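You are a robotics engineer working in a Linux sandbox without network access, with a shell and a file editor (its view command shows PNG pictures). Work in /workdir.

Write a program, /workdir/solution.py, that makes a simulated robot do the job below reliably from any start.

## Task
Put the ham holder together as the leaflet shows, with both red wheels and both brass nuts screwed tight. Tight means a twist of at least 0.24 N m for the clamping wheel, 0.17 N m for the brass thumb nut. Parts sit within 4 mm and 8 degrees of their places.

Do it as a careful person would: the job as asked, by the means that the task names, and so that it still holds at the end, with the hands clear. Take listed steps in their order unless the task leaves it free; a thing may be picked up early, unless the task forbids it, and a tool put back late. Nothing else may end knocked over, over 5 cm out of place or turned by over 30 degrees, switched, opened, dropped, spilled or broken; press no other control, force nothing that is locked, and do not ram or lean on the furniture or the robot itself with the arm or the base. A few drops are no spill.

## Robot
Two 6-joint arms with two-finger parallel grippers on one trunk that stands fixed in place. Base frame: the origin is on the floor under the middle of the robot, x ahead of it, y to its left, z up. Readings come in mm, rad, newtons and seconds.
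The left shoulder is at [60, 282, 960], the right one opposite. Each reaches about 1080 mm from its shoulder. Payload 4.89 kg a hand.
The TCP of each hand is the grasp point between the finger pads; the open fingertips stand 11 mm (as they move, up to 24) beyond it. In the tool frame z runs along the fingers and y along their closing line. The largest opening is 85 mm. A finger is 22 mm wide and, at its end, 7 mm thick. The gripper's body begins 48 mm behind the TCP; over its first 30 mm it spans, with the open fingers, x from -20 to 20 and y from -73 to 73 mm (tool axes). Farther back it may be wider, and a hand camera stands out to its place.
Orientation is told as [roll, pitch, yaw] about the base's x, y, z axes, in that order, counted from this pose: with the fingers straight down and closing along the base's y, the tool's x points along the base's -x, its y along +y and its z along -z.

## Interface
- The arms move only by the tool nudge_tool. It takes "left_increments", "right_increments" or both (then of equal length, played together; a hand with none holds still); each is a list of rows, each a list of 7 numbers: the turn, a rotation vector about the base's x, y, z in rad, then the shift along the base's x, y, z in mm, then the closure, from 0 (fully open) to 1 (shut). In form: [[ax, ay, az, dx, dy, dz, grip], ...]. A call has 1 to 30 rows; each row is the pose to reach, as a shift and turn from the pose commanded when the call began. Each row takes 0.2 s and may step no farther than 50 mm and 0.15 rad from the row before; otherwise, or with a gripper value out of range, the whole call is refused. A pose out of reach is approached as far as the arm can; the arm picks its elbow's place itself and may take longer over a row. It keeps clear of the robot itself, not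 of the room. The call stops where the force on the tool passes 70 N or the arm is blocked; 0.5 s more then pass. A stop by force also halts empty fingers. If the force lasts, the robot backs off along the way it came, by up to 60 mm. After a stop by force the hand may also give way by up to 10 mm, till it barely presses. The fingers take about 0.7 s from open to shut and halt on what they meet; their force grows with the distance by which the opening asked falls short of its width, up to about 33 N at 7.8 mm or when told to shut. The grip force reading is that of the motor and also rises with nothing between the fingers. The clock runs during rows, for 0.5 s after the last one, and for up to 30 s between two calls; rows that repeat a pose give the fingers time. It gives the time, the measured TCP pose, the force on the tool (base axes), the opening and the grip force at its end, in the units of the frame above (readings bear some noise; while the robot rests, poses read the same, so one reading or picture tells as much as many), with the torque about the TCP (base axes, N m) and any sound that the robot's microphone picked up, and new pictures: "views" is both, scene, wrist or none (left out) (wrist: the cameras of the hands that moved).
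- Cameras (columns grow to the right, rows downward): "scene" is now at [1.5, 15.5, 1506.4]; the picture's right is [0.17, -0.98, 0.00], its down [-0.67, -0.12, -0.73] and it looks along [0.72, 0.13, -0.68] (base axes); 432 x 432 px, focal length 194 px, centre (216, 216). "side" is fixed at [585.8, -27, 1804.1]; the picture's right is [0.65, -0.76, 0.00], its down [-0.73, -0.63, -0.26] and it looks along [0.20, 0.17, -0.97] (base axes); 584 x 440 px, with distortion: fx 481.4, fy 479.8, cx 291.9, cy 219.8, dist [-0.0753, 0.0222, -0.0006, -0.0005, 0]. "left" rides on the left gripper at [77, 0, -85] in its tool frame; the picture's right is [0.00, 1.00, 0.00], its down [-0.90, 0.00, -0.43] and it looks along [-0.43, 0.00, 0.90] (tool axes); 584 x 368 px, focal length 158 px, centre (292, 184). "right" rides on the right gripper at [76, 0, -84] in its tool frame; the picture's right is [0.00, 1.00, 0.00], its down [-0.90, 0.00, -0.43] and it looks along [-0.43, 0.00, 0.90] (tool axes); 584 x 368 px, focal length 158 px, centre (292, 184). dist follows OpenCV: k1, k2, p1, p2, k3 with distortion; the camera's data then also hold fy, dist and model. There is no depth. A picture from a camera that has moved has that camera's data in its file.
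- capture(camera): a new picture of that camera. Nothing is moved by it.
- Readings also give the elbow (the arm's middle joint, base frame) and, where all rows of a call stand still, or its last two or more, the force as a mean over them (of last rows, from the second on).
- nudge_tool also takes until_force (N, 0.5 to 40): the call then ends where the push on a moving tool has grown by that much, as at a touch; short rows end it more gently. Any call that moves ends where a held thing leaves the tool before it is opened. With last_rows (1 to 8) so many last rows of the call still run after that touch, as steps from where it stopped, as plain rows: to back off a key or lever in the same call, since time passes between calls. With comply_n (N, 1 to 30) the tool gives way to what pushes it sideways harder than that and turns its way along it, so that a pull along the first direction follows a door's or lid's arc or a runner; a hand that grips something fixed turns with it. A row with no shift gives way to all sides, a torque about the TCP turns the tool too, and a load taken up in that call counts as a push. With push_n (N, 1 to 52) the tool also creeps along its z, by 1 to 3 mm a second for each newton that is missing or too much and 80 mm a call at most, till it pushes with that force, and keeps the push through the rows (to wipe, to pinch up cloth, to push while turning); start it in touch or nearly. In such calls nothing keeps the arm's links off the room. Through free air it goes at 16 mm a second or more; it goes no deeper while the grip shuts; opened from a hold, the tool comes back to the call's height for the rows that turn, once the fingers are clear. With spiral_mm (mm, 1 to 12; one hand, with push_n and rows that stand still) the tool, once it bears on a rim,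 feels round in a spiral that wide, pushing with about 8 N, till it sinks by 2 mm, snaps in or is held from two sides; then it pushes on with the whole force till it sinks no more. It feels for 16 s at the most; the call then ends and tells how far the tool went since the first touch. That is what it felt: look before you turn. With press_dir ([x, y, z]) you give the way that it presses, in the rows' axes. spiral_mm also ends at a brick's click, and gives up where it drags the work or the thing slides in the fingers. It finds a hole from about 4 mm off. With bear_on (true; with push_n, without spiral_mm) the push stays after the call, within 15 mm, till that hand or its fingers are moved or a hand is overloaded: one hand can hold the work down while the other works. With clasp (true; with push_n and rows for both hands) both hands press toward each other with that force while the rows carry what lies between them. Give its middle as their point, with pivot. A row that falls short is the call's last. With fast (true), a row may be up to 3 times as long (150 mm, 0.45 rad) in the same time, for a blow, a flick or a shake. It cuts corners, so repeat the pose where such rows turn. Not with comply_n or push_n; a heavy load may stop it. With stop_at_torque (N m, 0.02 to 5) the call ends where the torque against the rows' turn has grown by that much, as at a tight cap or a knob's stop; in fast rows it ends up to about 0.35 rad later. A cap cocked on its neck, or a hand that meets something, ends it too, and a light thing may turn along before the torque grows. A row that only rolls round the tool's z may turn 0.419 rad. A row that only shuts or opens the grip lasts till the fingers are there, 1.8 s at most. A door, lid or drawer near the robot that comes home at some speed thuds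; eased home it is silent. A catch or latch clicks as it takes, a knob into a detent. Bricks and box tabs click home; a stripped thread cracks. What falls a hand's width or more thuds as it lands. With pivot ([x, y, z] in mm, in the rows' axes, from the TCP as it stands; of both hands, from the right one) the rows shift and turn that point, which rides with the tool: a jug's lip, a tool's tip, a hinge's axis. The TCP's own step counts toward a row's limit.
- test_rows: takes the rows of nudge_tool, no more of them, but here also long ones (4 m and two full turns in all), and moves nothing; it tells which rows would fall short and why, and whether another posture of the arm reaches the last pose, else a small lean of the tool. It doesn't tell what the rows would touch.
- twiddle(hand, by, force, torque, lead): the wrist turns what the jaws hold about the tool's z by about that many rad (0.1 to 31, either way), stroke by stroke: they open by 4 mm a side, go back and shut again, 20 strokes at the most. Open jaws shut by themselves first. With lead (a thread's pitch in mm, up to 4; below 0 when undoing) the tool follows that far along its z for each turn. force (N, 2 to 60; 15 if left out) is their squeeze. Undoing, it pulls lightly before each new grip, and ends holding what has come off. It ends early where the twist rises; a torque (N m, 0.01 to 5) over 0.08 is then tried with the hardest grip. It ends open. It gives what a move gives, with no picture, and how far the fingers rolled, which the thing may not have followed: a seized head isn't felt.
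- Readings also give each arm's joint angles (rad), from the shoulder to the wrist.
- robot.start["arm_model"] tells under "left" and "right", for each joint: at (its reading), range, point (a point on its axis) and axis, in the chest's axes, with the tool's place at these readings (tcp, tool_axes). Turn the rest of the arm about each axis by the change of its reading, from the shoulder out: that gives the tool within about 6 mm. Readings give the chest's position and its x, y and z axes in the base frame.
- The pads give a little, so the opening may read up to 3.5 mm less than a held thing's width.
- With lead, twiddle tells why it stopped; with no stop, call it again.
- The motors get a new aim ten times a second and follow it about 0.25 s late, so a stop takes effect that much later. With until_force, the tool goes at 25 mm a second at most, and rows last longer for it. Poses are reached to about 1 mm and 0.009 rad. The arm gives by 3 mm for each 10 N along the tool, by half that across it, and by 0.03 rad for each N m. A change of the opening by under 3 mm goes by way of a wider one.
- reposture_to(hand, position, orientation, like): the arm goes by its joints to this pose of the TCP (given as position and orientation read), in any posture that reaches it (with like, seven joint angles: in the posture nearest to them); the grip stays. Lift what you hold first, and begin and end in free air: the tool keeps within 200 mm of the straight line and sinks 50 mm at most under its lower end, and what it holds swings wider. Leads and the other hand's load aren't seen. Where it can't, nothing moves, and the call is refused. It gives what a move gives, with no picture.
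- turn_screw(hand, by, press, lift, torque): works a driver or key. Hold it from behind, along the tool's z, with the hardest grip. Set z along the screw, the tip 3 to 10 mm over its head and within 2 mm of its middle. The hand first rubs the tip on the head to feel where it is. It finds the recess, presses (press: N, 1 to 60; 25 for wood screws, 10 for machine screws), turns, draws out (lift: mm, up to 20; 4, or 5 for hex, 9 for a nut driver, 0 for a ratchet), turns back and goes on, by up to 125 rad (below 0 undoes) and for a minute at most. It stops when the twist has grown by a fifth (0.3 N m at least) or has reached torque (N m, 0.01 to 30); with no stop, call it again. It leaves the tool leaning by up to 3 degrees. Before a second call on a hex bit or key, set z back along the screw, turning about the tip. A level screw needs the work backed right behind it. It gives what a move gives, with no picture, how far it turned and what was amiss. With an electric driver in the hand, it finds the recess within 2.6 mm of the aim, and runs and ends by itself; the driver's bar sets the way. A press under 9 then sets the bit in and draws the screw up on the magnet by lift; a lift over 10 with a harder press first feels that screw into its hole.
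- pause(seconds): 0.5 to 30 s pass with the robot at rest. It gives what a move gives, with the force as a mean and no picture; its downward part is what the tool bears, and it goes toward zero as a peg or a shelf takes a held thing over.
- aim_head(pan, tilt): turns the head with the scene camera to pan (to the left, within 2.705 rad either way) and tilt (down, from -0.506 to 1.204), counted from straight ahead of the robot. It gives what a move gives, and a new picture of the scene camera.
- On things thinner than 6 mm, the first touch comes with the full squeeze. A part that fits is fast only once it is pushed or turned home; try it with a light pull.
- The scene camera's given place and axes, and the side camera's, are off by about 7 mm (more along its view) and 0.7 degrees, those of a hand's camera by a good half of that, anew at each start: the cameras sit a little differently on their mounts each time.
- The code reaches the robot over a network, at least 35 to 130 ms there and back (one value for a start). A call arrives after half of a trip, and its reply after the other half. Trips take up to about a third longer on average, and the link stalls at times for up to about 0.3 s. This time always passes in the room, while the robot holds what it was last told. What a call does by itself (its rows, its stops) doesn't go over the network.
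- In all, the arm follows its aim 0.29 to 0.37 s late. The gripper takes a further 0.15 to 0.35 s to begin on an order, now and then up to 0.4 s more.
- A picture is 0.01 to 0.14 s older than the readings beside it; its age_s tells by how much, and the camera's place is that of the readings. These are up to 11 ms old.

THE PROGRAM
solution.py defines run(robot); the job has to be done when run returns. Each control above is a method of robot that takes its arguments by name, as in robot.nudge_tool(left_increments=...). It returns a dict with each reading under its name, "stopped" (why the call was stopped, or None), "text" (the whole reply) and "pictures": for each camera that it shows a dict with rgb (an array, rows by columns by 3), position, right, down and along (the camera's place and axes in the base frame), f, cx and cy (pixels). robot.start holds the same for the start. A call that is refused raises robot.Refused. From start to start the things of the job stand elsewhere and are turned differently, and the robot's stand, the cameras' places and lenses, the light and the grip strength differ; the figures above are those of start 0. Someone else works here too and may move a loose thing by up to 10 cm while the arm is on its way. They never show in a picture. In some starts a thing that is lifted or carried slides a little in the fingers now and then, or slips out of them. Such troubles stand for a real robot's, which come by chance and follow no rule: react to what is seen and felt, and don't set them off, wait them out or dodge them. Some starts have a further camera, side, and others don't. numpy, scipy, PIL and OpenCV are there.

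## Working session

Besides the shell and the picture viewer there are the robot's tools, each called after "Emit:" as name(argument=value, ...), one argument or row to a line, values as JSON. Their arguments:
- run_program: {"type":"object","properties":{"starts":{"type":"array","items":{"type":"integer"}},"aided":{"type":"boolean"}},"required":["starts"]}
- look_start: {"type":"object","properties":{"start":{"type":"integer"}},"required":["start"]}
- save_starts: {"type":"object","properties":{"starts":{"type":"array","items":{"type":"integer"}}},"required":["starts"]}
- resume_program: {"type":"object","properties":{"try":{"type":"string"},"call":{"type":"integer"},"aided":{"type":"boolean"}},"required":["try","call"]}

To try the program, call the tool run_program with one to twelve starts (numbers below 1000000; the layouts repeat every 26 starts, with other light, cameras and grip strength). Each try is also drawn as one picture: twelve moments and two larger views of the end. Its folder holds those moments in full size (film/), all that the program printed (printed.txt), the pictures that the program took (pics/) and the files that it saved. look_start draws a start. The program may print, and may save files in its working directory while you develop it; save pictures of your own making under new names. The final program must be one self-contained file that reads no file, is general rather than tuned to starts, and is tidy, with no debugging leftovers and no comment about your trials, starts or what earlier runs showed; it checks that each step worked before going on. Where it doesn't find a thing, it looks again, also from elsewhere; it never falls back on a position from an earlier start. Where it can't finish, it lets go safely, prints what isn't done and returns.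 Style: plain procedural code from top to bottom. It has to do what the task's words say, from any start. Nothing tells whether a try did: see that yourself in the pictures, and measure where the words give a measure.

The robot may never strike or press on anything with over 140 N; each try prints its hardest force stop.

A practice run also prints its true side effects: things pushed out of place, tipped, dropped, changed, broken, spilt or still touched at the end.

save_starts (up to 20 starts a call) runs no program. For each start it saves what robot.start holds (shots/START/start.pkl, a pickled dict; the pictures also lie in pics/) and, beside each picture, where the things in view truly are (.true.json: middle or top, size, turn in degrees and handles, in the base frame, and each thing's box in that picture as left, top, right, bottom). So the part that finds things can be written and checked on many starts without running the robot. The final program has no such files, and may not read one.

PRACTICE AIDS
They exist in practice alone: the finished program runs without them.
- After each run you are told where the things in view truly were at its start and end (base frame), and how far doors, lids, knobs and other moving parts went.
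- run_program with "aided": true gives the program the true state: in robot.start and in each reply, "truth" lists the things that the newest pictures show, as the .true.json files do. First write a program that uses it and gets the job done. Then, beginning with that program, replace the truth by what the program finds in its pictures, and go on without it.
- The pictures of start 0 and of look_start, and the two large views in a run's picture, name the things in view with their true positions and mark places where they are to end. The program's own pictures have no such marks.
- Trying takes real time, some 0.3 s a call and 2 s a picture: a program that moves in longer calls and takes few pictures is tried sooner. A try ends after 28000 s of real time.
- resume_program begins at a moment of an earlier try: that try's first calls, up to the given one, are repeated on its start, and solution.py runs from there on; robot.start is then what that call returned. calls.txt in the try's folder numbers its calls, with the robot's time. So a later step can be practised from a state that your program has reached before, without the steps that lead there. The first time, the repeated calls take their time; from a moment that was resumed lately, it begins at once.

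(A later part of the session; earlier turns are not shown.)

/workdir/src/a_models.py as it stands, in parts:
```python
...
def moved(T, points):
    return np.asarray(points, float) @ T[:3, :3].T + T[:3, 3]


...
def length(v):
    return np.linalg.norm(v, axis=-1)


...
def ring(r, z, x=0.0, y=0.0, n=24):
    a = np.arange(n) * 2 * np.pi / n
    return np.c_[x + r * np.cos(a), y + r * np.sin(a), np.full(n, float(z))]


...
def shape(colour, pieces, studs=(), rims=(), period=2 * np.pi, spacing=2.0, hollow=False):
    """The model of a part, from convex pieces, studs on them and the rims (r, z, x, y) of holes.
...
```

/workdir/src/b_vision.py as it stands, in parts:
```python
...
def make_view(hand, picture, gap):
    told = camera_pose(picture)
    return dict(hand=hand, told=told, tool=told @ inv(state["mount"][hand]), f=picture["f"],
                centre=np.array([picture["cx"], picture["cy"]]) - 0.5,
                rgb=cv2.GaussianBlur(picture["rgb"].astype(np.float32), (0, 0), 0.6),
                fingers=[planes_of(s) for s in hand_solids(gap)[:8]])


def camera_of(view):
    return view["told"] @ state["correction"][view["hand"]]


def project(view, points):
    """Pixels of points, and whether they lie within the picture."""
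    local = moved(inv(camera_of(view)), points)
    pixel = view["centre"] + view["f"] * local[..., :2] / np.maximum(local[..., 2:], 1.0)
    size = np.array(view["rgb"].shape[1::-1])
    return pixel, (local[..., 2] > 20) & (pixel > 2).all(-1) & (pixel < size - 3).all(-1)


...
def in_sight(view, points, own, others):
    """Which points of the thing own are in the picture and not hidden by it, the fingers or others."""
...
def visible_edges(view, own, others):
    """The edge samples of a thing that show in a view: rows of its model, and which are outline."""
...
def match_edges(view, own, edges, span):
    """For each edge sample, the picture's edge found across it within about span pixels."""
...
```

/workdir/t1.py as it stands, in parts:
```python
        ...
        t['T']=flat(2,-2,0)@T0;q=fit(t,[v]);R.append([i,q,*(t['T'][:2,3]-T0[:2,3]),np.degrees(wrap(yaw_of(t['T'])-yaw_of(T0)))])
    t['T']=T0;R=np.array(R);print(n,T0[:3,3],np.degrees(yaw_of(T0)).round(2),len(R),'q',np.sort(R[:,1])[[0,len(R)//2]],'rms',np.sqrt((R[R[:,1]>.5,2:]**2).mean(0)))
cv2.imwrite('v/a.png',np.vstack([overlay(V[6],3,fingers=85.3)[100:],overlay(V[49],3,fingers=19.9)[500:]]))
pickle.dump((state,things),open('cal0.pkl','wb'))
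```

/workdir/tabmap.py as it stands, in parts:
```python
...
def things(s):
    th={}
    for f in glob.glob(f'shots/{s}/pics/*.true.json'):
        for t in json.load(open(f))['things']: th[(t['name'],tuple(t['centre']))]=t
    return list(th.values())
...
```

```bash
cd /workdir; python -c "
import json,glob
for t in json.load(open('shots/0/pics/000_side.true.json'))['things']: print(t)
import pickle
L=pickle.load(open('runs/005_start0/log.pkl','rb'))
for i,l in enumerate(L):
    c=l['cam']
    print(i,l['tag'],c,l['S'][c+'_position'],l['S'][c+'_orientation'],l['S'][c+'_finger_gap'],[ (t['centre']) for t in (l['truth'] or []) if t['name']=='ham cradle'])
"
```

```text
{'name': 'ham holder board', 'centre': [881.0, 204.0, 824.0], 'size': [400.0, 150.0, 169.0], 'yaw': -94.0, 'tilt': 0, 'foot_top_z': [740.0, 909.0], 'box': [217, 104, 384, 263]}
{'name': 'fat dish', 'centre': [890.0, 521.0, 748.0], 'size': [132.0, 132.0, 17.0], 'yaw': -98.0, 'tilt': 0, 'foot_top_z': [740.0, 757.0], 'box': [175, 73, 230, 122]}
{'name': 'ham cradle', 'centre': [718.0, 510.0, 763.0], 'size': [40.0, 152.0, 46.0], 'yaw': -73.0, 'tilt': 0, 'foot_top_z': [740.0, 786.0], 'box': [129, 115, 175, 176]}
{'name': 'wooden post', 'centre': [943.0, -137.0, 795.0], 'size': [90.0, 40.0, 110.0], 'yaw': -91.0, 'tilt': 0, 'foot_top_z': [740.0, 850.0], 'box': [411, 226, 470, 276]}
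{'name': 'dowel', 'centre': [751.0, 284.0, 760.0], 'size': [12.0, 12.0, 32.0], 'yaw': -101.0, 'tilt': 0, 'foot_top_z': [744.0, 776.0], 'box': [232, 195, 239, 201]}
{'name': 'cross arm', 'centre': [776.0, -176.0, 772.0], 'size': [111.0, 150.0, 64.0], 'yaw': -56.0, 'tilt': 0, 'foot_top_z': [740.0, 804.0], 'box': [373, 287, 428, 360]}
{'name': 'hoof saddle', 'centre': [766.0, -50.0, 753.0], 'size': [28.0, 150.0, 26.0], 'yaw': -87.0, 'tilt': 0, 'foot_top_z': [740.0, 766.0], 'box': [327, 259, 379, 322]}
{'name': 'clamp bar', 'centre': [709.0, 61.0, 750.0], 'size': [28.0, 150.0, 21.0], 'yaw': 34.0, 'tilt': 0, 'foot_top_z': [740.0, 761.0], 'box': [263, 268, 332, 288]}
{'name': 'clamping wheel', 'centre': [685.0, 340.0, 750.0], 'size': [34.0, 34.0, 20.0], 'yaw': -66.0, 'tilt': 0, 'foot_top_z': [740.0, 760.0], 'box': [190, 197, 206, 214]}
{'name': 'brass thumb nut', 'centre': [660.0, 232.0, 748.0], 'size': [25.0, 25.0, 16.0], 'yaw': -105.0, 'tilt': 0, 'foot_top_z': [740.0, 756.0], 'box': [219, 238, 231, 250]}
{'name': 'clamping wheel', 'centre': [746.0, 342.0, 750.0], 'size': [34.0, 34.0, 20.0], 'yaw': -97.0, 'tilt': 0, 'foot_top_z': [740.0, 760.0], 'box': [208, 178, 224, 194]}
{'name': 'brass thumb nut', 'centre': [703.0, 170.0, 748.0], 'size': [25.0, 25.0, 16.0], 'yaw': -91.0, 'tilt': 0, 'foot_top_z': [740.0, 756.0], 'box': [253, 242, 265, 253]}
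{'name': 'dowel holder', 'centre': [751.0, 284.0, 750.0], 'size': [40.0, 40.0, 20.0], 'yaw': -101.0, 'tilt': 0, 'foot_top_z': [740.0, 760.0], 'box': [224, 187, 249, 213]}
0 over left [748.6, 300.8, 948.6] [0.0, 0.004, 0.0] 85.3 [[718.0, 510.0, 763.0]]
1 wheel left [726.4, 340.4, 811.7] [-0.002, -0.003, 0.0] 85.3 [[718.0, 510.0, 763.0]]
2 wheel left [715.5, 358.7, 812.0] [0.0, -0.002, 0.899] 85.3 [[718.0, 510.0, 763.0]]
3 wheel left [715.2, 320.4, 811.1] [0.0, 0.0, -0.901] 85.3 [[718.0, 510.0, 763.0]]
4 wheel left [700.0, 365.4, 810.4] [0.0, 0.0, 1.604] 85.3 [[718.0, 510.0, 763.0]]
5 dowel left [759.9, 283.3, 811.9] [0.004, 0.004, -0.003] 85.3 [[718.0, 510.0, 763.0]]
6 dowel left [750.4, 303.6, 810.1] [0.0, -0.004, 0.901] 85.3 [[718.0, 510.0, 763.0]]
7 dowel left [750.5, 264.8, 811.0] [-0.005, 0.002, -0.899] 85.3 [[718.0, 510.0, 763.0]]
8 dowel left [734.0, 309.5, 810.9] [0.003, 0.002, 1.602] 85.3 [[718.0, 510.0, 763.0]]
9 nut left [704.3, 200.2, 800.4] [0.002, -0.002, -0.007] 85.3 [[718.0, 510.0, 763.0]]
10 nut left [696.6, 218.6, 799.8] [0.0, -0.002, 0.904] 85.3 [[718.0, 510.0, 763.0]]
11 nut left [695.5, 180.0, 800.7] [0.0, 0.0, -0.9] 85.3 [[718.0, 510.0, 763.0]]
12 nut left [678.7, 225.8, 799.4] [-0.002, -0.002, 1.602] 85.3 [[718.0, 510.0, 763.0]]
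13 bar left [734.0, 60.9, 809.8] [0.003, 0.005, -0.005] 85.3 [[718.0, 510.0, 763.0]]
14 bar left [724.8, 80.3, 810.4] [0.002, -0.002, 0.904] 85.3 [[718.0, 510.0, 763.0]]
15 bar left [724.7, 41.9, 809.6] [-0.003, -0.002, -0.904] 85.3 [[718.0, 510.0, 763.0]]
16 bar left [707.9, 85.8, 809.6] [-0.004, 0.003, 1.606] 85.3 [[718.0, 510.0, 763.0]]
17 cradle left [743.9, 510.9, 826.3] [0.002, 0.005, -0.002] 85.3 [[747.0, 573.0, 763.0]]
18 cradle left [734.3, 529.6, 824.8] [-0.002, -0.007, 0.902] 85.3 [[747.0, 573.0, 763.0]]
19 cradle left [732.1, 490.9, 824.8] [0.0, 0.009, -0.901] 85.3 [[747.0, 573.0, 763.0]]
20 cradle left [718.5, 535.1, 825.2] [0.003, 0.0, 1.602] 85.3 [[747.0, 573.0, 763.0]]
21 dish left [914.6, 520.1, 809.5] [0.0, 0.0, 0.002] 85.3 [[747.0, 573.0, 763.0]]
22 dish left [905.6, 541.1, 810.6] [0.0, -0.003, 0.897] 85.3 [[747.0, 573.0, 763.0]]
23 dish left [904.9, 502.4, 809.8] [0.0, -0.002, -0.899] 85.3 [[747.0, 573.0, 763.0]]
24 dish left [889.9, 545.6, 810.0] [-0.003, 0.002, 1.601] 85.3 [[747.0, 573.0, 763.0]]
25 boss left [912.6, 319.4, 835.6] [0.002, 0.0, 0.0] 85.3 [[747.0, 573.0, 763.0]]
26 boss left [905.2, 338.7, 833.7] [0.0, 0.0, 0.901] 85.3 [[747.0, 573.0, 763.0]]
27 boss left [904.6, 300.9, 834.9] [-0.004, -0.002, -0.901] 85.3 [[747.0, 573.0, 763.0]]
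28 boss left [887.5, 345.1, 835.6] [0.002, 0.005, 1.6] 85.3 [[747.0, 573.0, 763.0]]
29 board left [850.8, 199.7, 949.5] [0.003, 0.002, 0.002] 85.3 [[747.0, 573.0, 763.0]]
30 rod left [854.9, 71.0, 948.9] [0.004, -0.004, -0.004] 85.3 [[747.0, 573.0, 763.0]]
31 rod left [847.5, 51.6, 945.9] [-0.002, 0.0, -0.798] 85.3 [[747.0, 573.0, 763.0]]
32 rod left [828.9, 45.4, 946.7] [-0.004, 0.0, -1.602] 85.3 [[747.0, 573.0, 763.0]]
33 peg left [870.4, 120.5, 828.1] [0.0, 0.003, -1.571] 85.3 [[747.0, 573.0, 763.0]]
34 peg left [861.7, 130.4, 829.3] [0.002, 0.0, -0.798] 85.3 [[747.0, 573.0, 763.0]]
35 over right [779.1, -122.8, 950.6] [0.0, 0.002, 0.0] 85.2 [[747.0, 573.0, 763.0]]
36 saddle right [791.8, -48.6, 843.6] [-0.002, 0.0, 0.0] 85.2 [[747.0, 573.0, 763.0]]
37 saddle right [782.2, -29.8, 844.9] [0.0, 0.0, 0.901] 85.2 [[747.0, 573.0, 763.0]]
38 saddle right [781.8, -69.4, 845.4] [0.0, 0.0, -0.899] 85.2 [[747.0, 573.0, 763.0]]
39 saddle right [764.8, -24.0, 846.0] [0.0, -0.001, 1.599] 85.2 [[747.0, 573.0, 763.0]]
40 arm right [799.9, -176.7, 844.3] [0.005, 0.0, -0.002] 85.2 [[747.0, 573.0, 763.0]]
41 arm right [793.2, -156.6, 844.7] [-0.002, 0.0, 0.902] 85.2 [[747.0, 573.0, 763.0]]
42 arm right [790.1, -195.4, 845.1] [0.0, -0.002, -0.9] 85.2 [[747.0, 573.0, 763.0]]
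43 arm right [775.7, -150.6, 845.9] [0.0, -0.002, 1.599] 85.2 [[747.0, 573.0, 763.0]]
44 post right [929.5, -149.5, 883.5] [0.0, -0.004, -0.002] 85.2 [[747.0, 573.0, 763.0]]
45 post right [925.2, -138.4, 886.0] [0.0, -0.002, 0.607] 85.2 [[747.0, 573.0, 763.0]]
46 post right [926.2, -162.3, 885.2] [0.0, 0.007, -0.602] 85.2 [[747.0, 573.0, 763.0]]
47 post right [955.9, -137.8, 890.4] [-0.002, -0.346, -0.002] 85.2 [[747.0, 573.0, 763.0]]
48 grasp left [888.9, 324.3, 781.4] [-0.002, 0.002, 1.501] 85.3 [[747.0, 573.0, 763.0]]
49 grasp left [889.6, 324.1, 788.4] [-0.007, -0.002, 1.496] 19.9 [[747.0, 573.0, 763.0]]
50 end left [888.2, 403.3, 931.9] [-0.005, -0.002, 1.497] 85.1 [[747.0, 573.0, 763.0]]
```

```bash
cd /workdir; python - <<'E'
s=open('t1.py').read()
s=s.replace("t['T']=T0;R=np.array(R);","t['T']=T0;R=np.array(R)\n    if not len(R):continue\n    if n=='board':print(R)\n    ")
open('t1.py','w').write(s)
E
python t1.py
```

```text
build 1.8100550174713135 {'board': (3320, 3963, 4499), 'dish': (819, 1556, 1684), 'cradle': (544, 1808, 1856), 'wheel': (589, 439, 583), 'nut': (408, 236, 344), 'holder': (200, 711, 719), 'dowel': (576, 277, 349), 'post': (418, 2545, 2553), 'arm': (1187, 2924, 3114), 'saddle': (460, 1854, 1874), 'bar': (400, 1193, 1233)}
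5.20548677444458
left [-1.04 -2.29  6.11] [ 0.24  0.29 -0.02]
right [-1.93 -1.13 -9.77] [ 0.12  0.03 -0.01]
739.6308266956045
[[ 2.    0.74  4.32 -0.14  0.19]
 [ 5.    0.81  3.61 -0.81  0.14]
 [ 6.    0.75  2.8   0.27  0.19]
 [ 7.    0.8   3.28 -0.12  0.13]
 [ 8.    0.84  1.5   0.28  0.48]
 [10.    0.71  4.53 -1.61  0.24]
 [11.    0.75  5.78  2.75  0.12]
 [12.    0.72  3.87  3.29  0.34]
 [15.    0.75  3.6  -0.58 -0.  ]
 [25.    0.91 -0.5  -0.04  0.05]
 [26.    0.95 -0.44 -0.25  0.08]
 [27.    0.95 -0.01 -0.1   0.09]
 [28.    0.94 -0.65 -0.5   0.06]
 [33.    0.99 -0.15 -0.23  0.03]
 [34.    0.9  -0.12 -0.1   0.07]]
board [881.96 204.6  739.63] -94.53 15 q [0.71 0.81] rms [3.   1.23 0.19]
dish [890.97 522.58 739.63] -81.47 4 q [0.97 0.97] rms [0.28 0.91 0.95]
dowel [751.84 284.13 743.63] -64.26 14 q [0.  0.8] rms [0.26 0.17 4.71]
arm [ 782.19 -184.59  739.63] -55.46 4 q [0.92 0.97] rms [0.1  0.11 0.07]
saddle [766.94 -50.02 739.63] -87.35 7 q [0.85 0.96] rms [0.18 0.15 0.04]
bar [709.88  60.81 739.63] 34.29 7 q [0.84 0.91] rms [0.26 0.2  0.08]
wheel1 [685.02 340.12 739.63] -28.74 9 q [0.7  0.73] rms [0.29 0.16 5.18]
nut1 [660.41 231.87 739.63] -136.47 11 q [0.53 0.74] rms [0.34 0.27 5.35]
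wheel2 [746.57 342.64 739.63] -55.3 11 q [0.66 0.7 ] rms [0.23 0.16 9.91]
nut2 [703.01 169.92 739.63] -119.19 11 q [0.59 0.7 ] rms [0.28 1.86 9.34]
holder [751.85 284.17 739.63] -101.26 14 q [0.67 0.88] rms [0.76 0.62 0.66]
cradle [747.   573.   739.63] -76.0 5 q [0.87 0.97] rms [1.   0.9  0.28]
```

View /workdir/v/a.png

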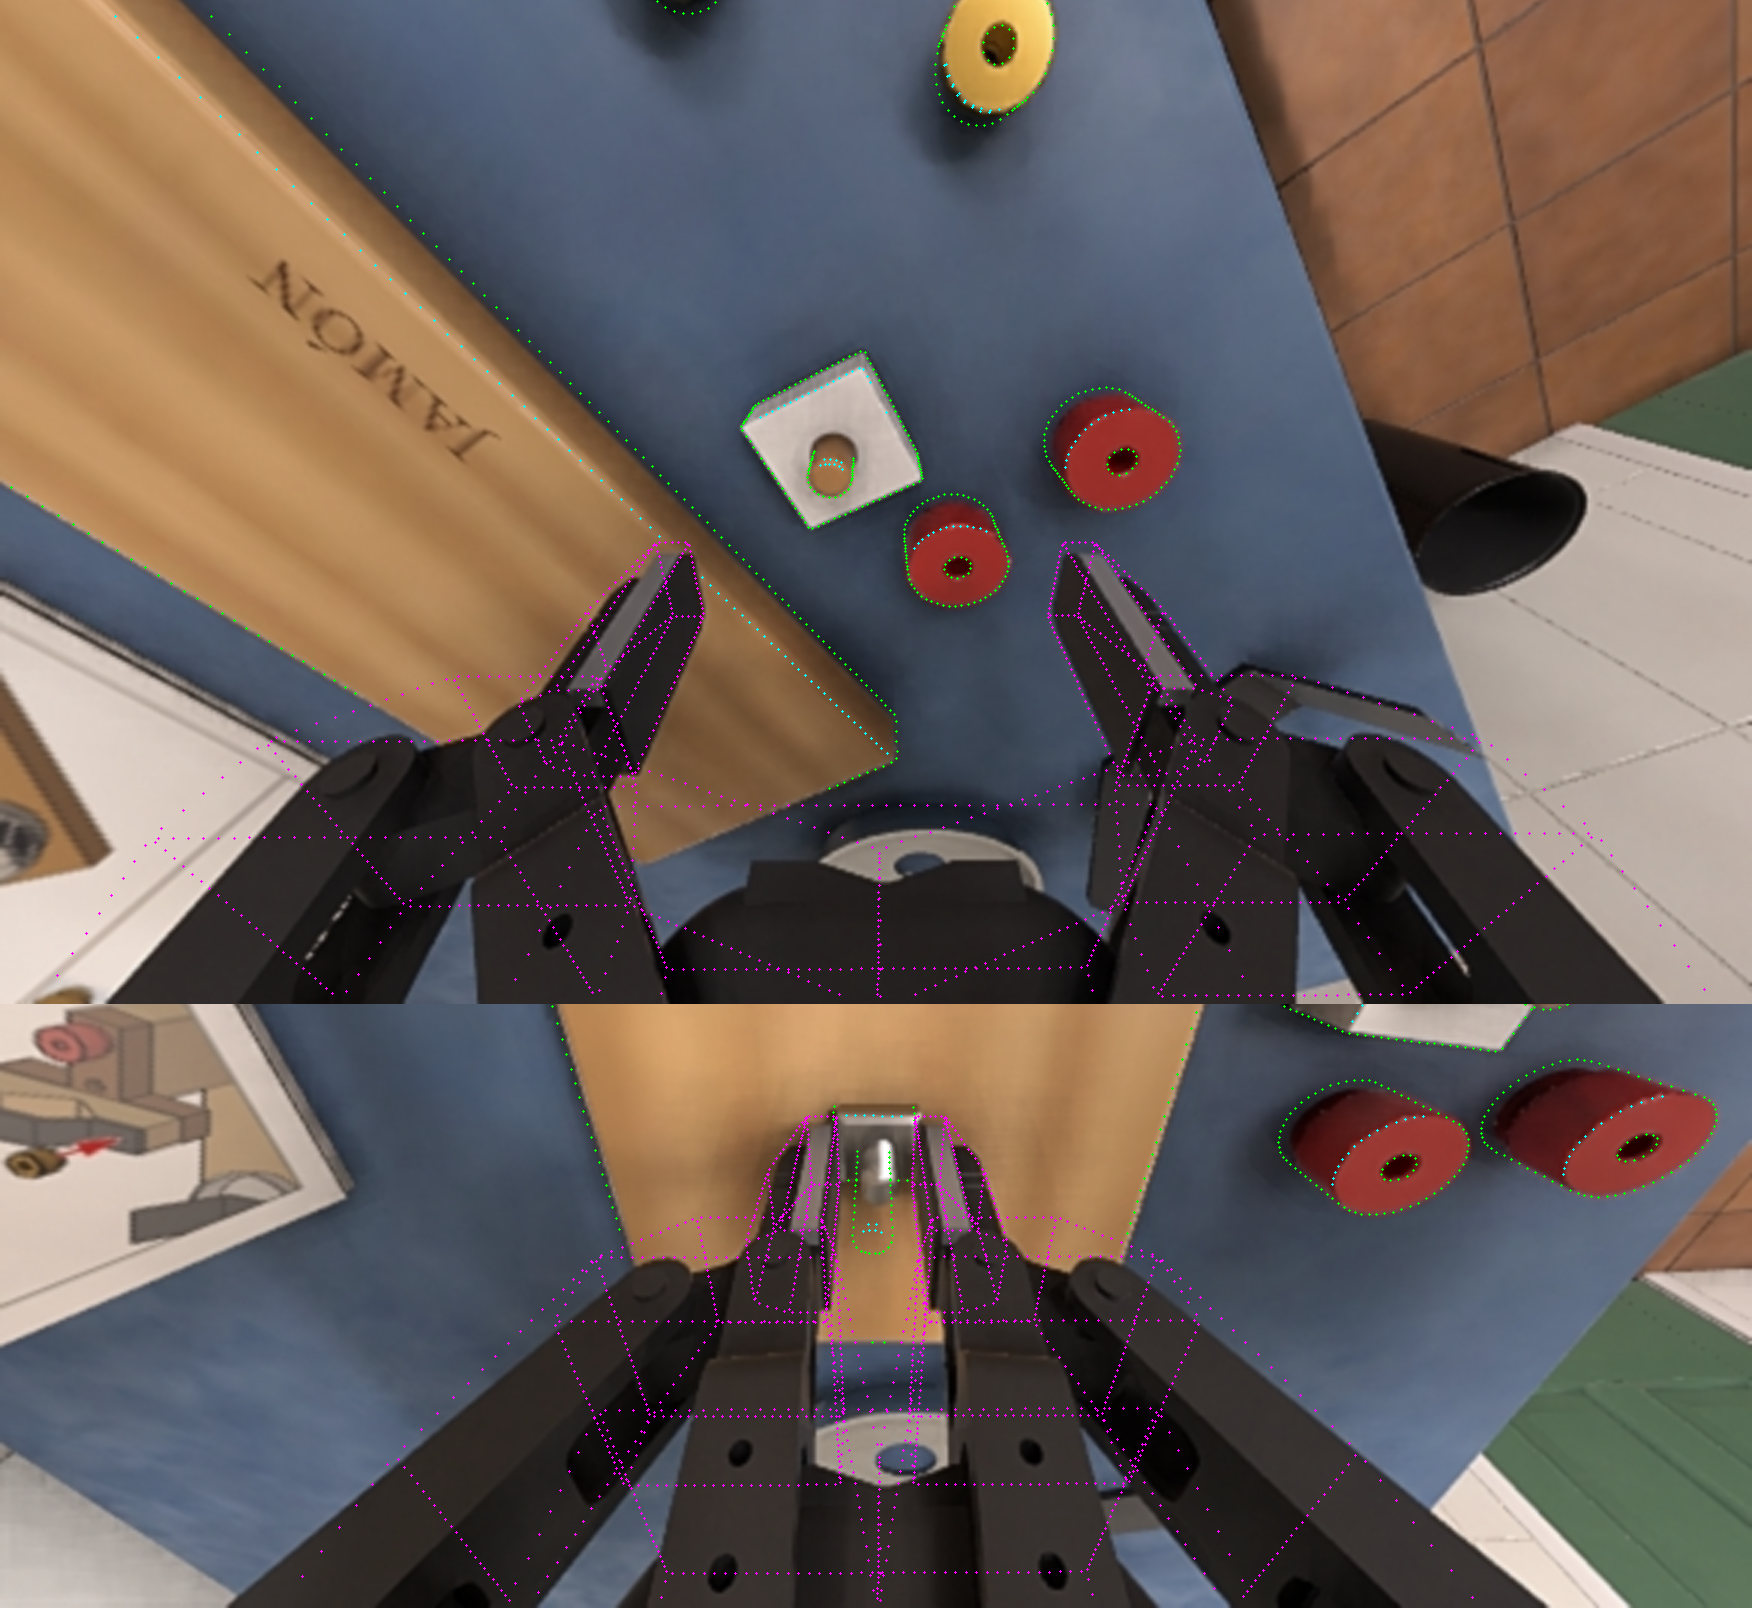

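```bash
cd /workdir; cat > t2.py <<'E'
exec(open('dev.py').read())
L=pickle.load(open('runs/005_start0/log.pkl','rb'))
s,t=pickle.load(open('cal0.pkl','rb'));state.update(s);things.update(t)
V=[make_view(l['cam'],l['pic'],l['S'][l['cam']+'_finger_gap']) for l in L]
def crop(i,P,r=30,k=8,gamma=.6,marks=None):
    v=V[i];p=project(v,np.array(P,float))[0];x,y=np.round(p).astype(int)
    im=cv2.copyMakeBorder(L[i]['pic']['rgb'],r,r,r,r,0)[y:y+2*r,x:x+2*r]
    im=(255*(im/255.)**gamma).astype(np.uint8)
    im=cv2.resize(im,None,fx=k,fy=k,interpolation=cv2.INTER_CUBIC)
    if marks is not None:
        for q in project(v,marks)[0]:
            cv2.circle(im,tuple(np.round((q-[x-r,y-r]+.5)*k-.5).astype(int)),2,(0,255,0),-1)
    cv2.putText(im,str(i),(5,20),0,.7,(255,255,0),2)
    return im[...,::-1]
B=things['board']['T'];W=things['wheel1']['T'];W2=things['wheel2']['T']
st=moved(B,[[BOSS_X,0,z] for z in (30,40,50,60)])
a=[crop(i,st[1],marks=st) for i in (25,26,49,48)]
b=[crop(i,moved(T,[0,0,10]),marks=moved(T,ring(17,0))) for i,T in ((49,W),(49,W2),(26,W2),(10,W))]
e=moved(B,[[x,-75,z] for x in range(-200,201,10) for z in (0,24)])
c=[crop(i,moved(B,[x,-75,10]),marks=e) for i,x in ((5,-60),(6,-190),(11,30),(15,190))]
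cv2.imwrite('v/a.png',np.vstack([np.hstack(x) for x in (a,b,c)]))
E
python t2.py
```

```text
(no output)
```

View /workdir/v/a.png

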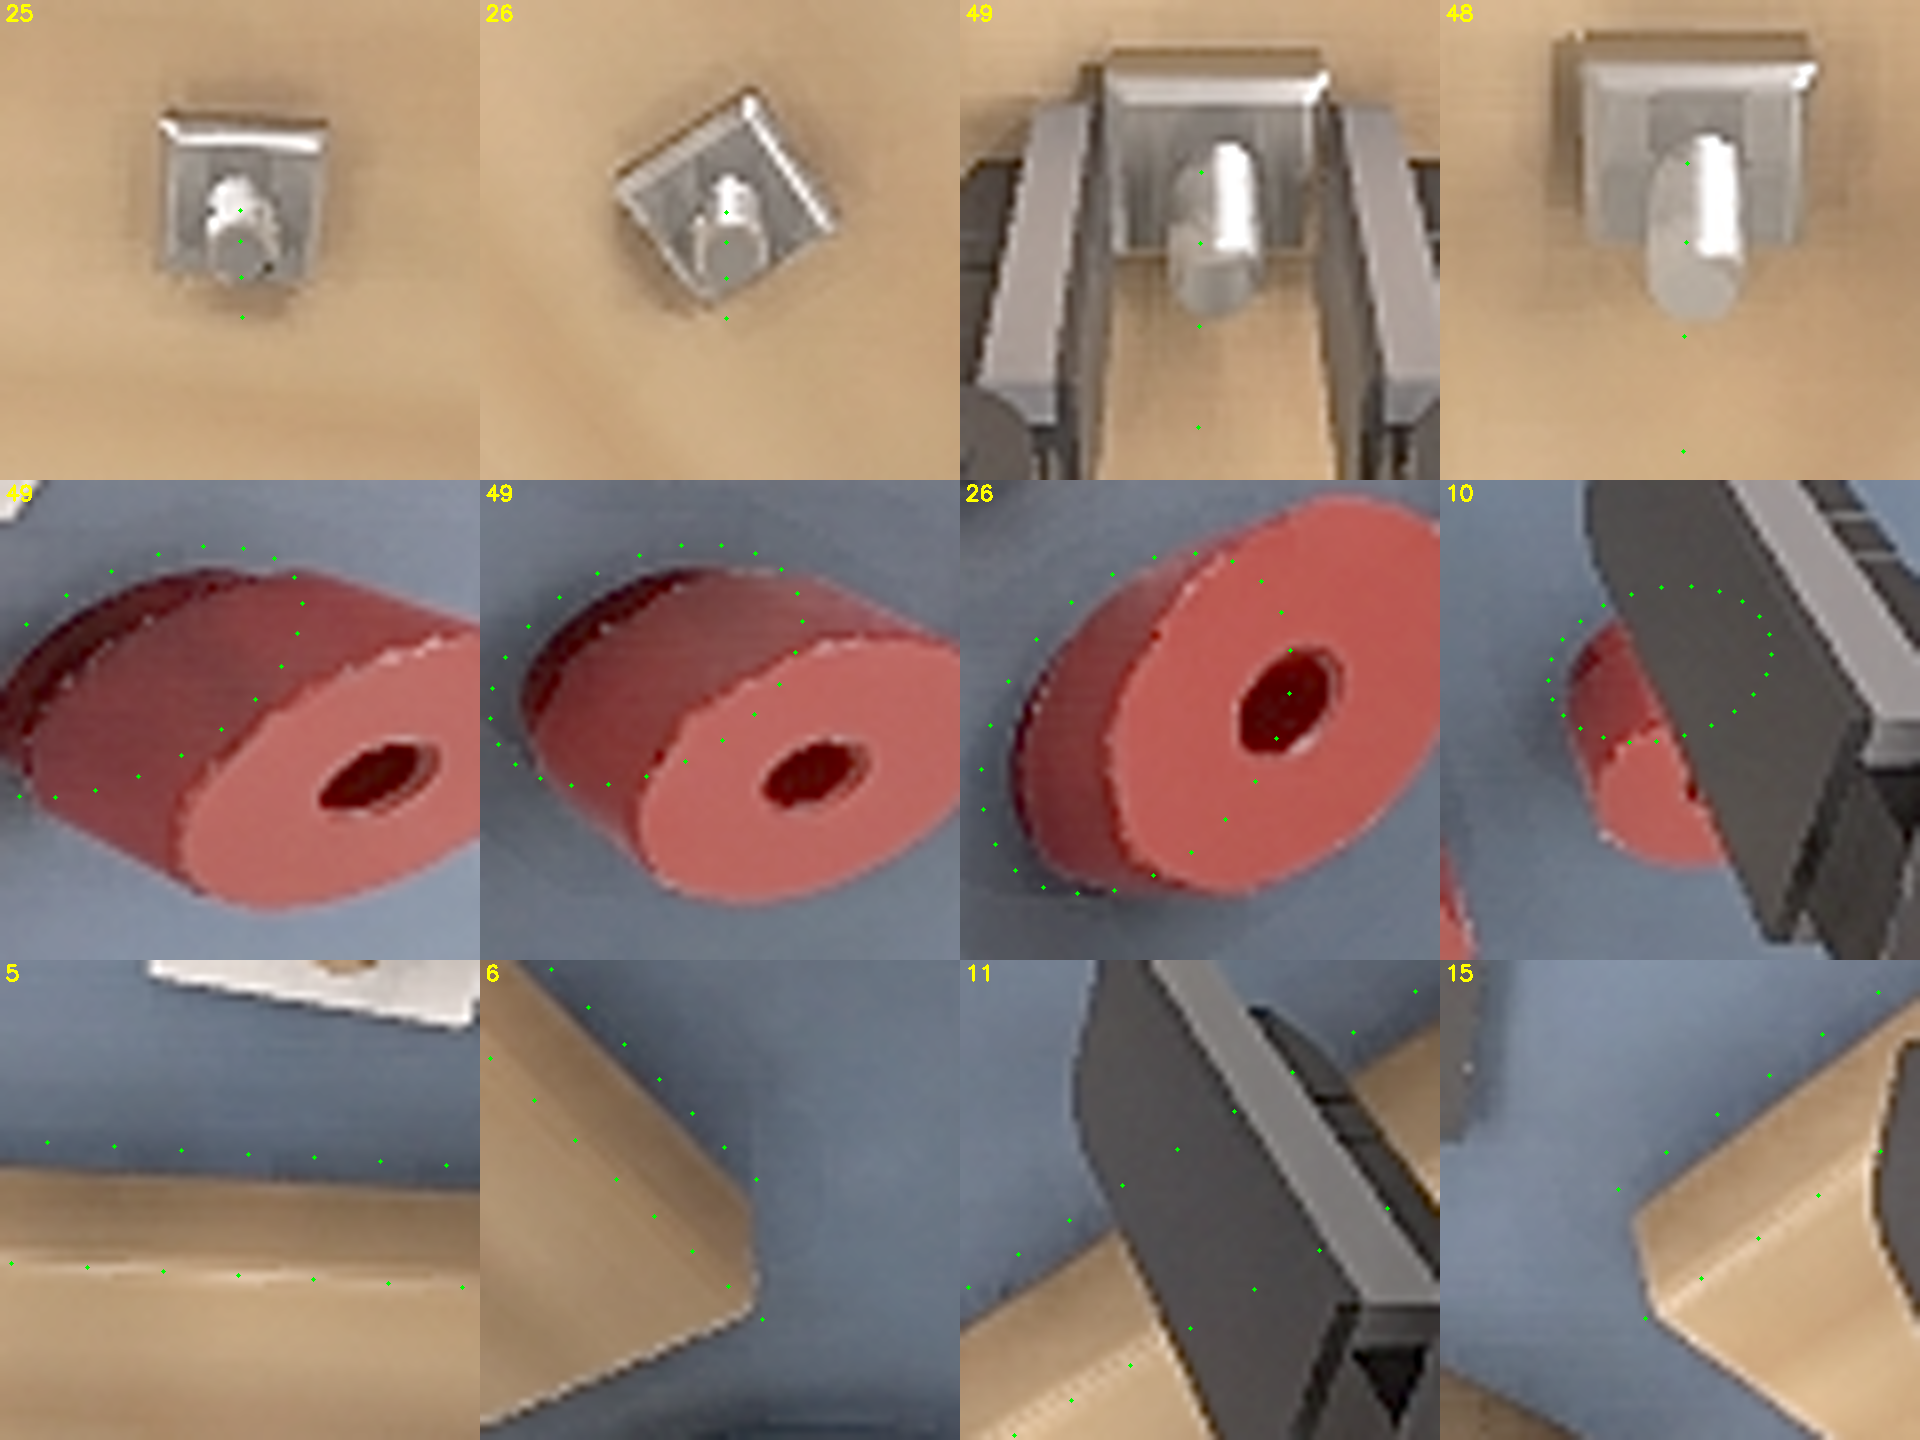

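```bash
cd /workdir; cat > t3.py <<'E'
exec(open('dev.py').read())
L=pickle.load(open('runs/005_start0/log.pkl','rb'))
s,t=pickle.load(open('cal0.pkl','rb'));state.update(s);things.update(t)
V=[make_view(l['cam'],l['pic'],l['S'][l['cam']+'_finger_gap']) for l in L]
def score(names,vs):
    tot=[]
    for n in names:
        t=things[n];T0=t['T'].copy()
        vv=[V[i] for i in vs if length(camera_of(V[i])[:3,3]-T0[:3,3])<(260 if n!='board' else 330)]
        q=fit(t,vv,spans=(2.5,1.5,1.5))
        r=[]
        for v in vv:
            e,o=visible_edges(v,t,list(things.values()))
            if o.sum()>3:
                m=match_edges(v,t,e[o],2.0);r.append(np.c_[m['offset'],m['sure']*m['extent']])
        r=np.vstack(r);tot.append([q,(np.minimum(r[:,0]**2,1)*r[:,1]).sum()/r[:,1].sum(),*(t['T'][:2,3])]);t['T']=T0
    return np.round(np.array(tot).ravel(),3)
for z0 in(4,5,6,7):
  for rr in(1.5,3):
    SHAPES['board']=shape("wood", [np.vstack([box(-200 + i, 200 - i, -75 + i, 75 - i, z0+z, BOARD_TOP - z) for i, z in ((0, rr), (0.29*rr, 0.29*rr), (rr, 0))])],spacing=4)
    print('board',z0,rr,score(['board'],[2,5,6,7,8,10,11,12,15,25,26,27,29,30,33,34]))
for r in(12,13,14,15):
  for h in (4,5,6,7):
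    SHAPES['wheel']=shape('red',[peg(17.03,h,20,n=48),peg(r,0,h,n=36)],rims=[(4.45,20,0,0)])
    print('wheel',r,h,score(['wheel1','wheel2'],[1,2,3,4,5,6,7,8,9,25,26,27,28,48]))
for r in(8,9,10,11,12):
  for h in (3,4,5,6):
    SHAPES['nut']=shape('brass',[peg(12.15,h,16,n=36,chamfer=.4),peg(r,0,h,n=36)],rims=[(3.4,16,0,0)])
    print('nut',r,h,score(['nut1','nut2'],[1,2,3,4,5,6,7,8,9,10,11,12,13,14,15,16]))
E
python t3.py
```

```text
board 4 1.5 [  0.74   0.45 881.98 204.  ]
board 4 3 [  0.97   0.14 881.84 204.51]
board 5 1.5 [  0.89   0.27 881.8  204.02]
board 5 3 [  0.96   0.15 881.52 204.53]
board 6 1.5 [  0.88   0.27 881.24 204.06]
board 6 3 [  0.78   0.35 881.46 204.53]
board 7 1.5 [  0.78   0.34 880.68 204.09]
board 7 3 [  0.68   0.39 881.57 204.53]
wheel 12 4 [  0.83   0.29 685.1  340.13   0.8    0.32 746.56 342.57]
wheel 12 5 [  0.84   0.29 685.09 340.12   0.87   0.27 746.57 342.57]
wheel 12 6 [  0.86   0.26 685.06 340.11   0.91   0.22 746.57 342.56]
wheel 12 7 [  0.86   0.25 685.09 340.07   0.93   0.19 746.55 342.51]
wheel 13 4 [  0.84   0.28 685.11 340.14   0.81   0.31 746.56 342.57]
wheel 13 5 [  0.86   0.27 685.09 340.12   0.88   0.25 746.58 342.57]
wheel 13 6 [  0.9    0.24 685.08 340.1    0.93   0.2  746.57 342.55]
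wheel 13 7 [  0.92   0.21 685.11 340.06   0.95   0.18 746.56 342.49]
wheel 14 4 [  0.84   0.28 685.07 340.15   0.81   0.31 746.55 342.59]
wheel 14 5 [  0.87   0.26 685.06 340.15   0.88   0.25 746.56 342.6 ]
wheel 14 6 [  0.91   0.22 685.04 340.14   0.92   0.19 746.55 342.58]
wheel 14 7 [  0.93   0.21 685.07 340.11   0.95   0.17 746.55 342.53]
wheel 15 4 [  0.78   0.33 685.08 340.17   0.74   0.37 746.56 342.62]
wheel 15 5 [  0.79   0.32 685.08 340.17   0.79   0.34 746.58 342.62]
wheel 15 6 [  0.84   0.28 685.05 340.15   0.83   0.28 746.57 342.6 ]
wheel 15 7 [  0.85   0.27 685.09 340.12   0.85   0.26 746.56 342.56]
nut 8 3 [  0.79   0.36 660.52 232.01   0.76   0.35 703.12 169.91]
nut 8 4 [  0.86   0.3  660.52 232.02   0.83   0.29 703.12 169.95]
nut 8 5 [  0.88   0.27 660.5  231.98   0.91   0.21 703.07 169.9 ]
nut 8 6 [  0.88   0.25 660.48 231.97   0.91   0.19 703.01 169.89]
nut 9 3 [  0.79   0.37 660.52 232.02   0.75   0.35 703.12 169.91]
nut 9 4 [  0.85   0.32 660.53 232.02   0.83   0.3  703.12 169.94]
nut 9 5 [  0.85   0.29 660.51 231.98   0.9    0.23 703.08 169.9 ]
nut 9 6 [  0.87   0.27 660.49 231.96   0.91   0.21 703.02 169.91]
nut 10 3 [  0.77   0.39 660.52 232.02   0.72   0.38 703.13 169.93]
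nut 10 4 [  0.82   0.34 660.53 232.01   0.77   0.34 703.14 169.94]
nut 10 5 [  0.82   0.31 660.5  231.98   0.84   0.28 703.1  169.91]
nut 10 6 [  0.83   0.3  660.48 231.97   0.83   0.26 703.03 169.91]
nut 11 3 [  0.74   0.41 660.52 232.02   0.69   0.42 703.14 169.93]
nut 11 4 [  0.78   0.36 660.52 232.02   0.75   0.37 703.16 169.94]
nut 11 5 [  0.79   0.33 660.52 231.98   0.8    0.31 703.12 169.9 ]
nut 11 6 [  0.79   0.31 660.51 231.97   0.81   0.29 703.05 169.9 ]
nut 12 3 [  0.69   0.43 660.53 232.01   0.66   0.43 703.18 169.96]
nut 12 4 [  0.73   0.39 660.54 232.01   0.71   0.39 703.17 169.97]
nut 12 5 [  0.75   0.36 660.51 231.98   0.76   0.34 703.13 169.92]
nut 12 6 [  0.75   0.36 660.5  231.97   0.77   0.33 703.07 169.91]
```

```bash
cd /workdir; python - <<'E'
s=open('t3.py').read()
i=s.index('for z0 in')
s=s[:i]+'''
for z0,rr in((4,2.5),(4,3),(4,3.5),(4.5,3),(4,4)):
    SHAPES['board']=shape("wood", [np.vstack([box(-200 + i, 200 - i, -75 + i, 75 - i, z0+z, BOARD_TOP - z) for i, z in ((0, rr), (0.29*rr, 0.29*rr), (rr, 0))])],spacing=4)
    print('board',z0,rr,score(['board'],[2,5,6,7,8,10,11,12,15,25,26,27,29,30,33,34]))
for R,r,h,c in((17.03,13.6,6,0),(17.03,13.6,7,0),(17.03,13.6,8,0),(17.03,13.6,7,.5),(17.2,13.6,7,.5),(17.2,13.6,7,1),(16.85,13.6,7,0),(16.85,13.6,6,0),(17,13.6,6.5,0)):
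    SHAPES['wheel']=shape('red',[peg(R,h,20,n=48,chamfer=c),peg(r,0,h,n=36)],rims=[(4.45,20,0,0)])
    print('wheel',R,r,h,c,score(['wheel1','wheel2'],[1,2,3,4,5,6,7,8,9,25,26,27,28,48]))
for R,r,h,c in((12.15,6,6,.4),(12.15,7,6,.4),(12.15,8,5.5,.4),(12.15,8,6.5,.4),(12.3,8,6,.4),(12.0,8,6,.4),(12.0,8,6,0),(12.0,8,5,0),(12.15,8,6,0),(12.15,8,6,.8),(12.3,8,6,.8)):
    SHAPES['nut']=shape('brass',[peg(R,h,16,n=36,chamfer=c),peg(r,0,h,n=36)],rims=[(3.4,16,0,0)])
    print('nut',R,r,h,c,score(['nut1','nut2'],[1,2,3,4,5,6,7,8,9,10,11,12,13,14,15,16]))
def crop(i,P,r=30,k=8,gamma=.5,marks=None):
    v=V[i];p=project(v,np.array(P,float))[0];x,y=np.round(p).astype(int)
    im=cv2.copyMakeBorder(L[i]['pic']['rgb'],r,r,r,r,0)[y:y+2*r,x:x+2*r]
    im=(255*(im/255.)**gamma).astype(np.uint8)
    im=cv2.resize(im,None,fx=k,fy=k,interpolation=cv2.INTER_CUBIC)
    cv2.putText(im,str(i),(5,20),0,.7,(255,255,0),2)
    return im[...,::-1]
c=[]
for n in('nut1','nut2'):
  P=moved(things[n]['T'],[0,0,8]);r=[]
  for i,v in enumerate(V):
    if in_sight(v,P[None]+[[0,0,9]],things[n],[])[0]:
      d=camera_of(v)[:3,3]-P;r.append((d[2]/length(d)+length(d)/700,i))
  c.append(np.hstack([crop(i,P) for _,i in sorted(r)[:3]]))
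cv2.imwrite('v/a.png',np.vstack(c))
'''
open('t3.py','w').write(s)
E
python t3.py
```

```text
board 4 2.5 [  0.96   0.19 881.88 204.4 ]
board 4 3 [  0.97   0.14 881.84 204.51]
board 4 3.5 [  0.96   0.16 881.77 204.65]
board 4.5 3 [  0.97   0.12 881.69 204.53]
board 4 4 [  0.88   0.23 881.67 204.85]
wheel 17.03 13.6 6 0 [  0.92   0.21 685.07 340.12   0.93   0.19 746.57 342.55]
wheel 17.03 13.6 7 0 [  0.92   0.2  685.09 340.08   0.96   0.16 746.55 342.51]
wheel 17.03 13.6 8 0 [  0.89   0.22 685.07 340.04   0.92   0.2  746.51 342.47]
wheel 17.03 13.6 7 0.5 [  0.92   0.23 685.05 340.16   0.94   0.21 746.54 342.53]
wheel 17.2 13.6 7 0.5 [  0.91   0.23 685.07 340.13   0.94   0.19 746.56 342.56]
wheel 17.2 13.6 7 1 [  0.88   0.27 685.05 340.22   0.89   0.27 746.61 342.61]
wheel 16.85 13.6 7 0 [  0.91   0.22 685.08 340.1    0.94   0.19 746.53 342.48]
wheel 16.85 13.6 6 0 [  0.92   0.21 685.03 340.15   0.94   0.2  746.55 342.55]
wheel 17 13.6 6.5 0 [  0.92   0.19 685.06 340.11   0.95   0.17 746.56 342.54]
nut 12.15 6 6 0.4 [  0.88   0.26 660.48 231.96   0.9    0.2  703.   169.89]
nut 12.15 7 6 0.4 [  0.88   0.27 660.48 231.96   0.9    0.21 703.01 169.89]
nut 12.15 8 5.5 0.4 [  0.88   0.26 660.49 231.98   0.92   0.19 703.05 169.9 ]
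nut 12.15 8 6.5 0.4 [  0.87   0.27 660.48 231.98   0.89   0.21 702.97 169.9 ]
nut 12.3 8 6 0.4 [  0.86   0.26 660.52 232.     0.9    0.2  703.05 169.87]
nut 12.0 8 6 0.4 [  0.86   0.28 660.47 231.97   0.91   0.22 702.99 169.91]
nut 12.0 8 6 0 [  0.88   0.25 660.48 231.98   0.91   0.2  702.97 169.91]
nut 12.0 8 5 0 [  0.87   0.25 660.49 231.99   0.93   0.19 703.04 169.9 ]
nut 12.15 8 6 0 [  0.87   0.24 660.52 231.99   0.91   0.2  702.98 169.88]
nut 12.15 8 6 0.8 [  0.85   0.29 660.48 231.96   0.91   0.23 703.04 169.87]
nut 12.3 8 6 0.8 [  0.85   0.28 660.51 231.97   0.9    0.21 703.06 169.86]
```

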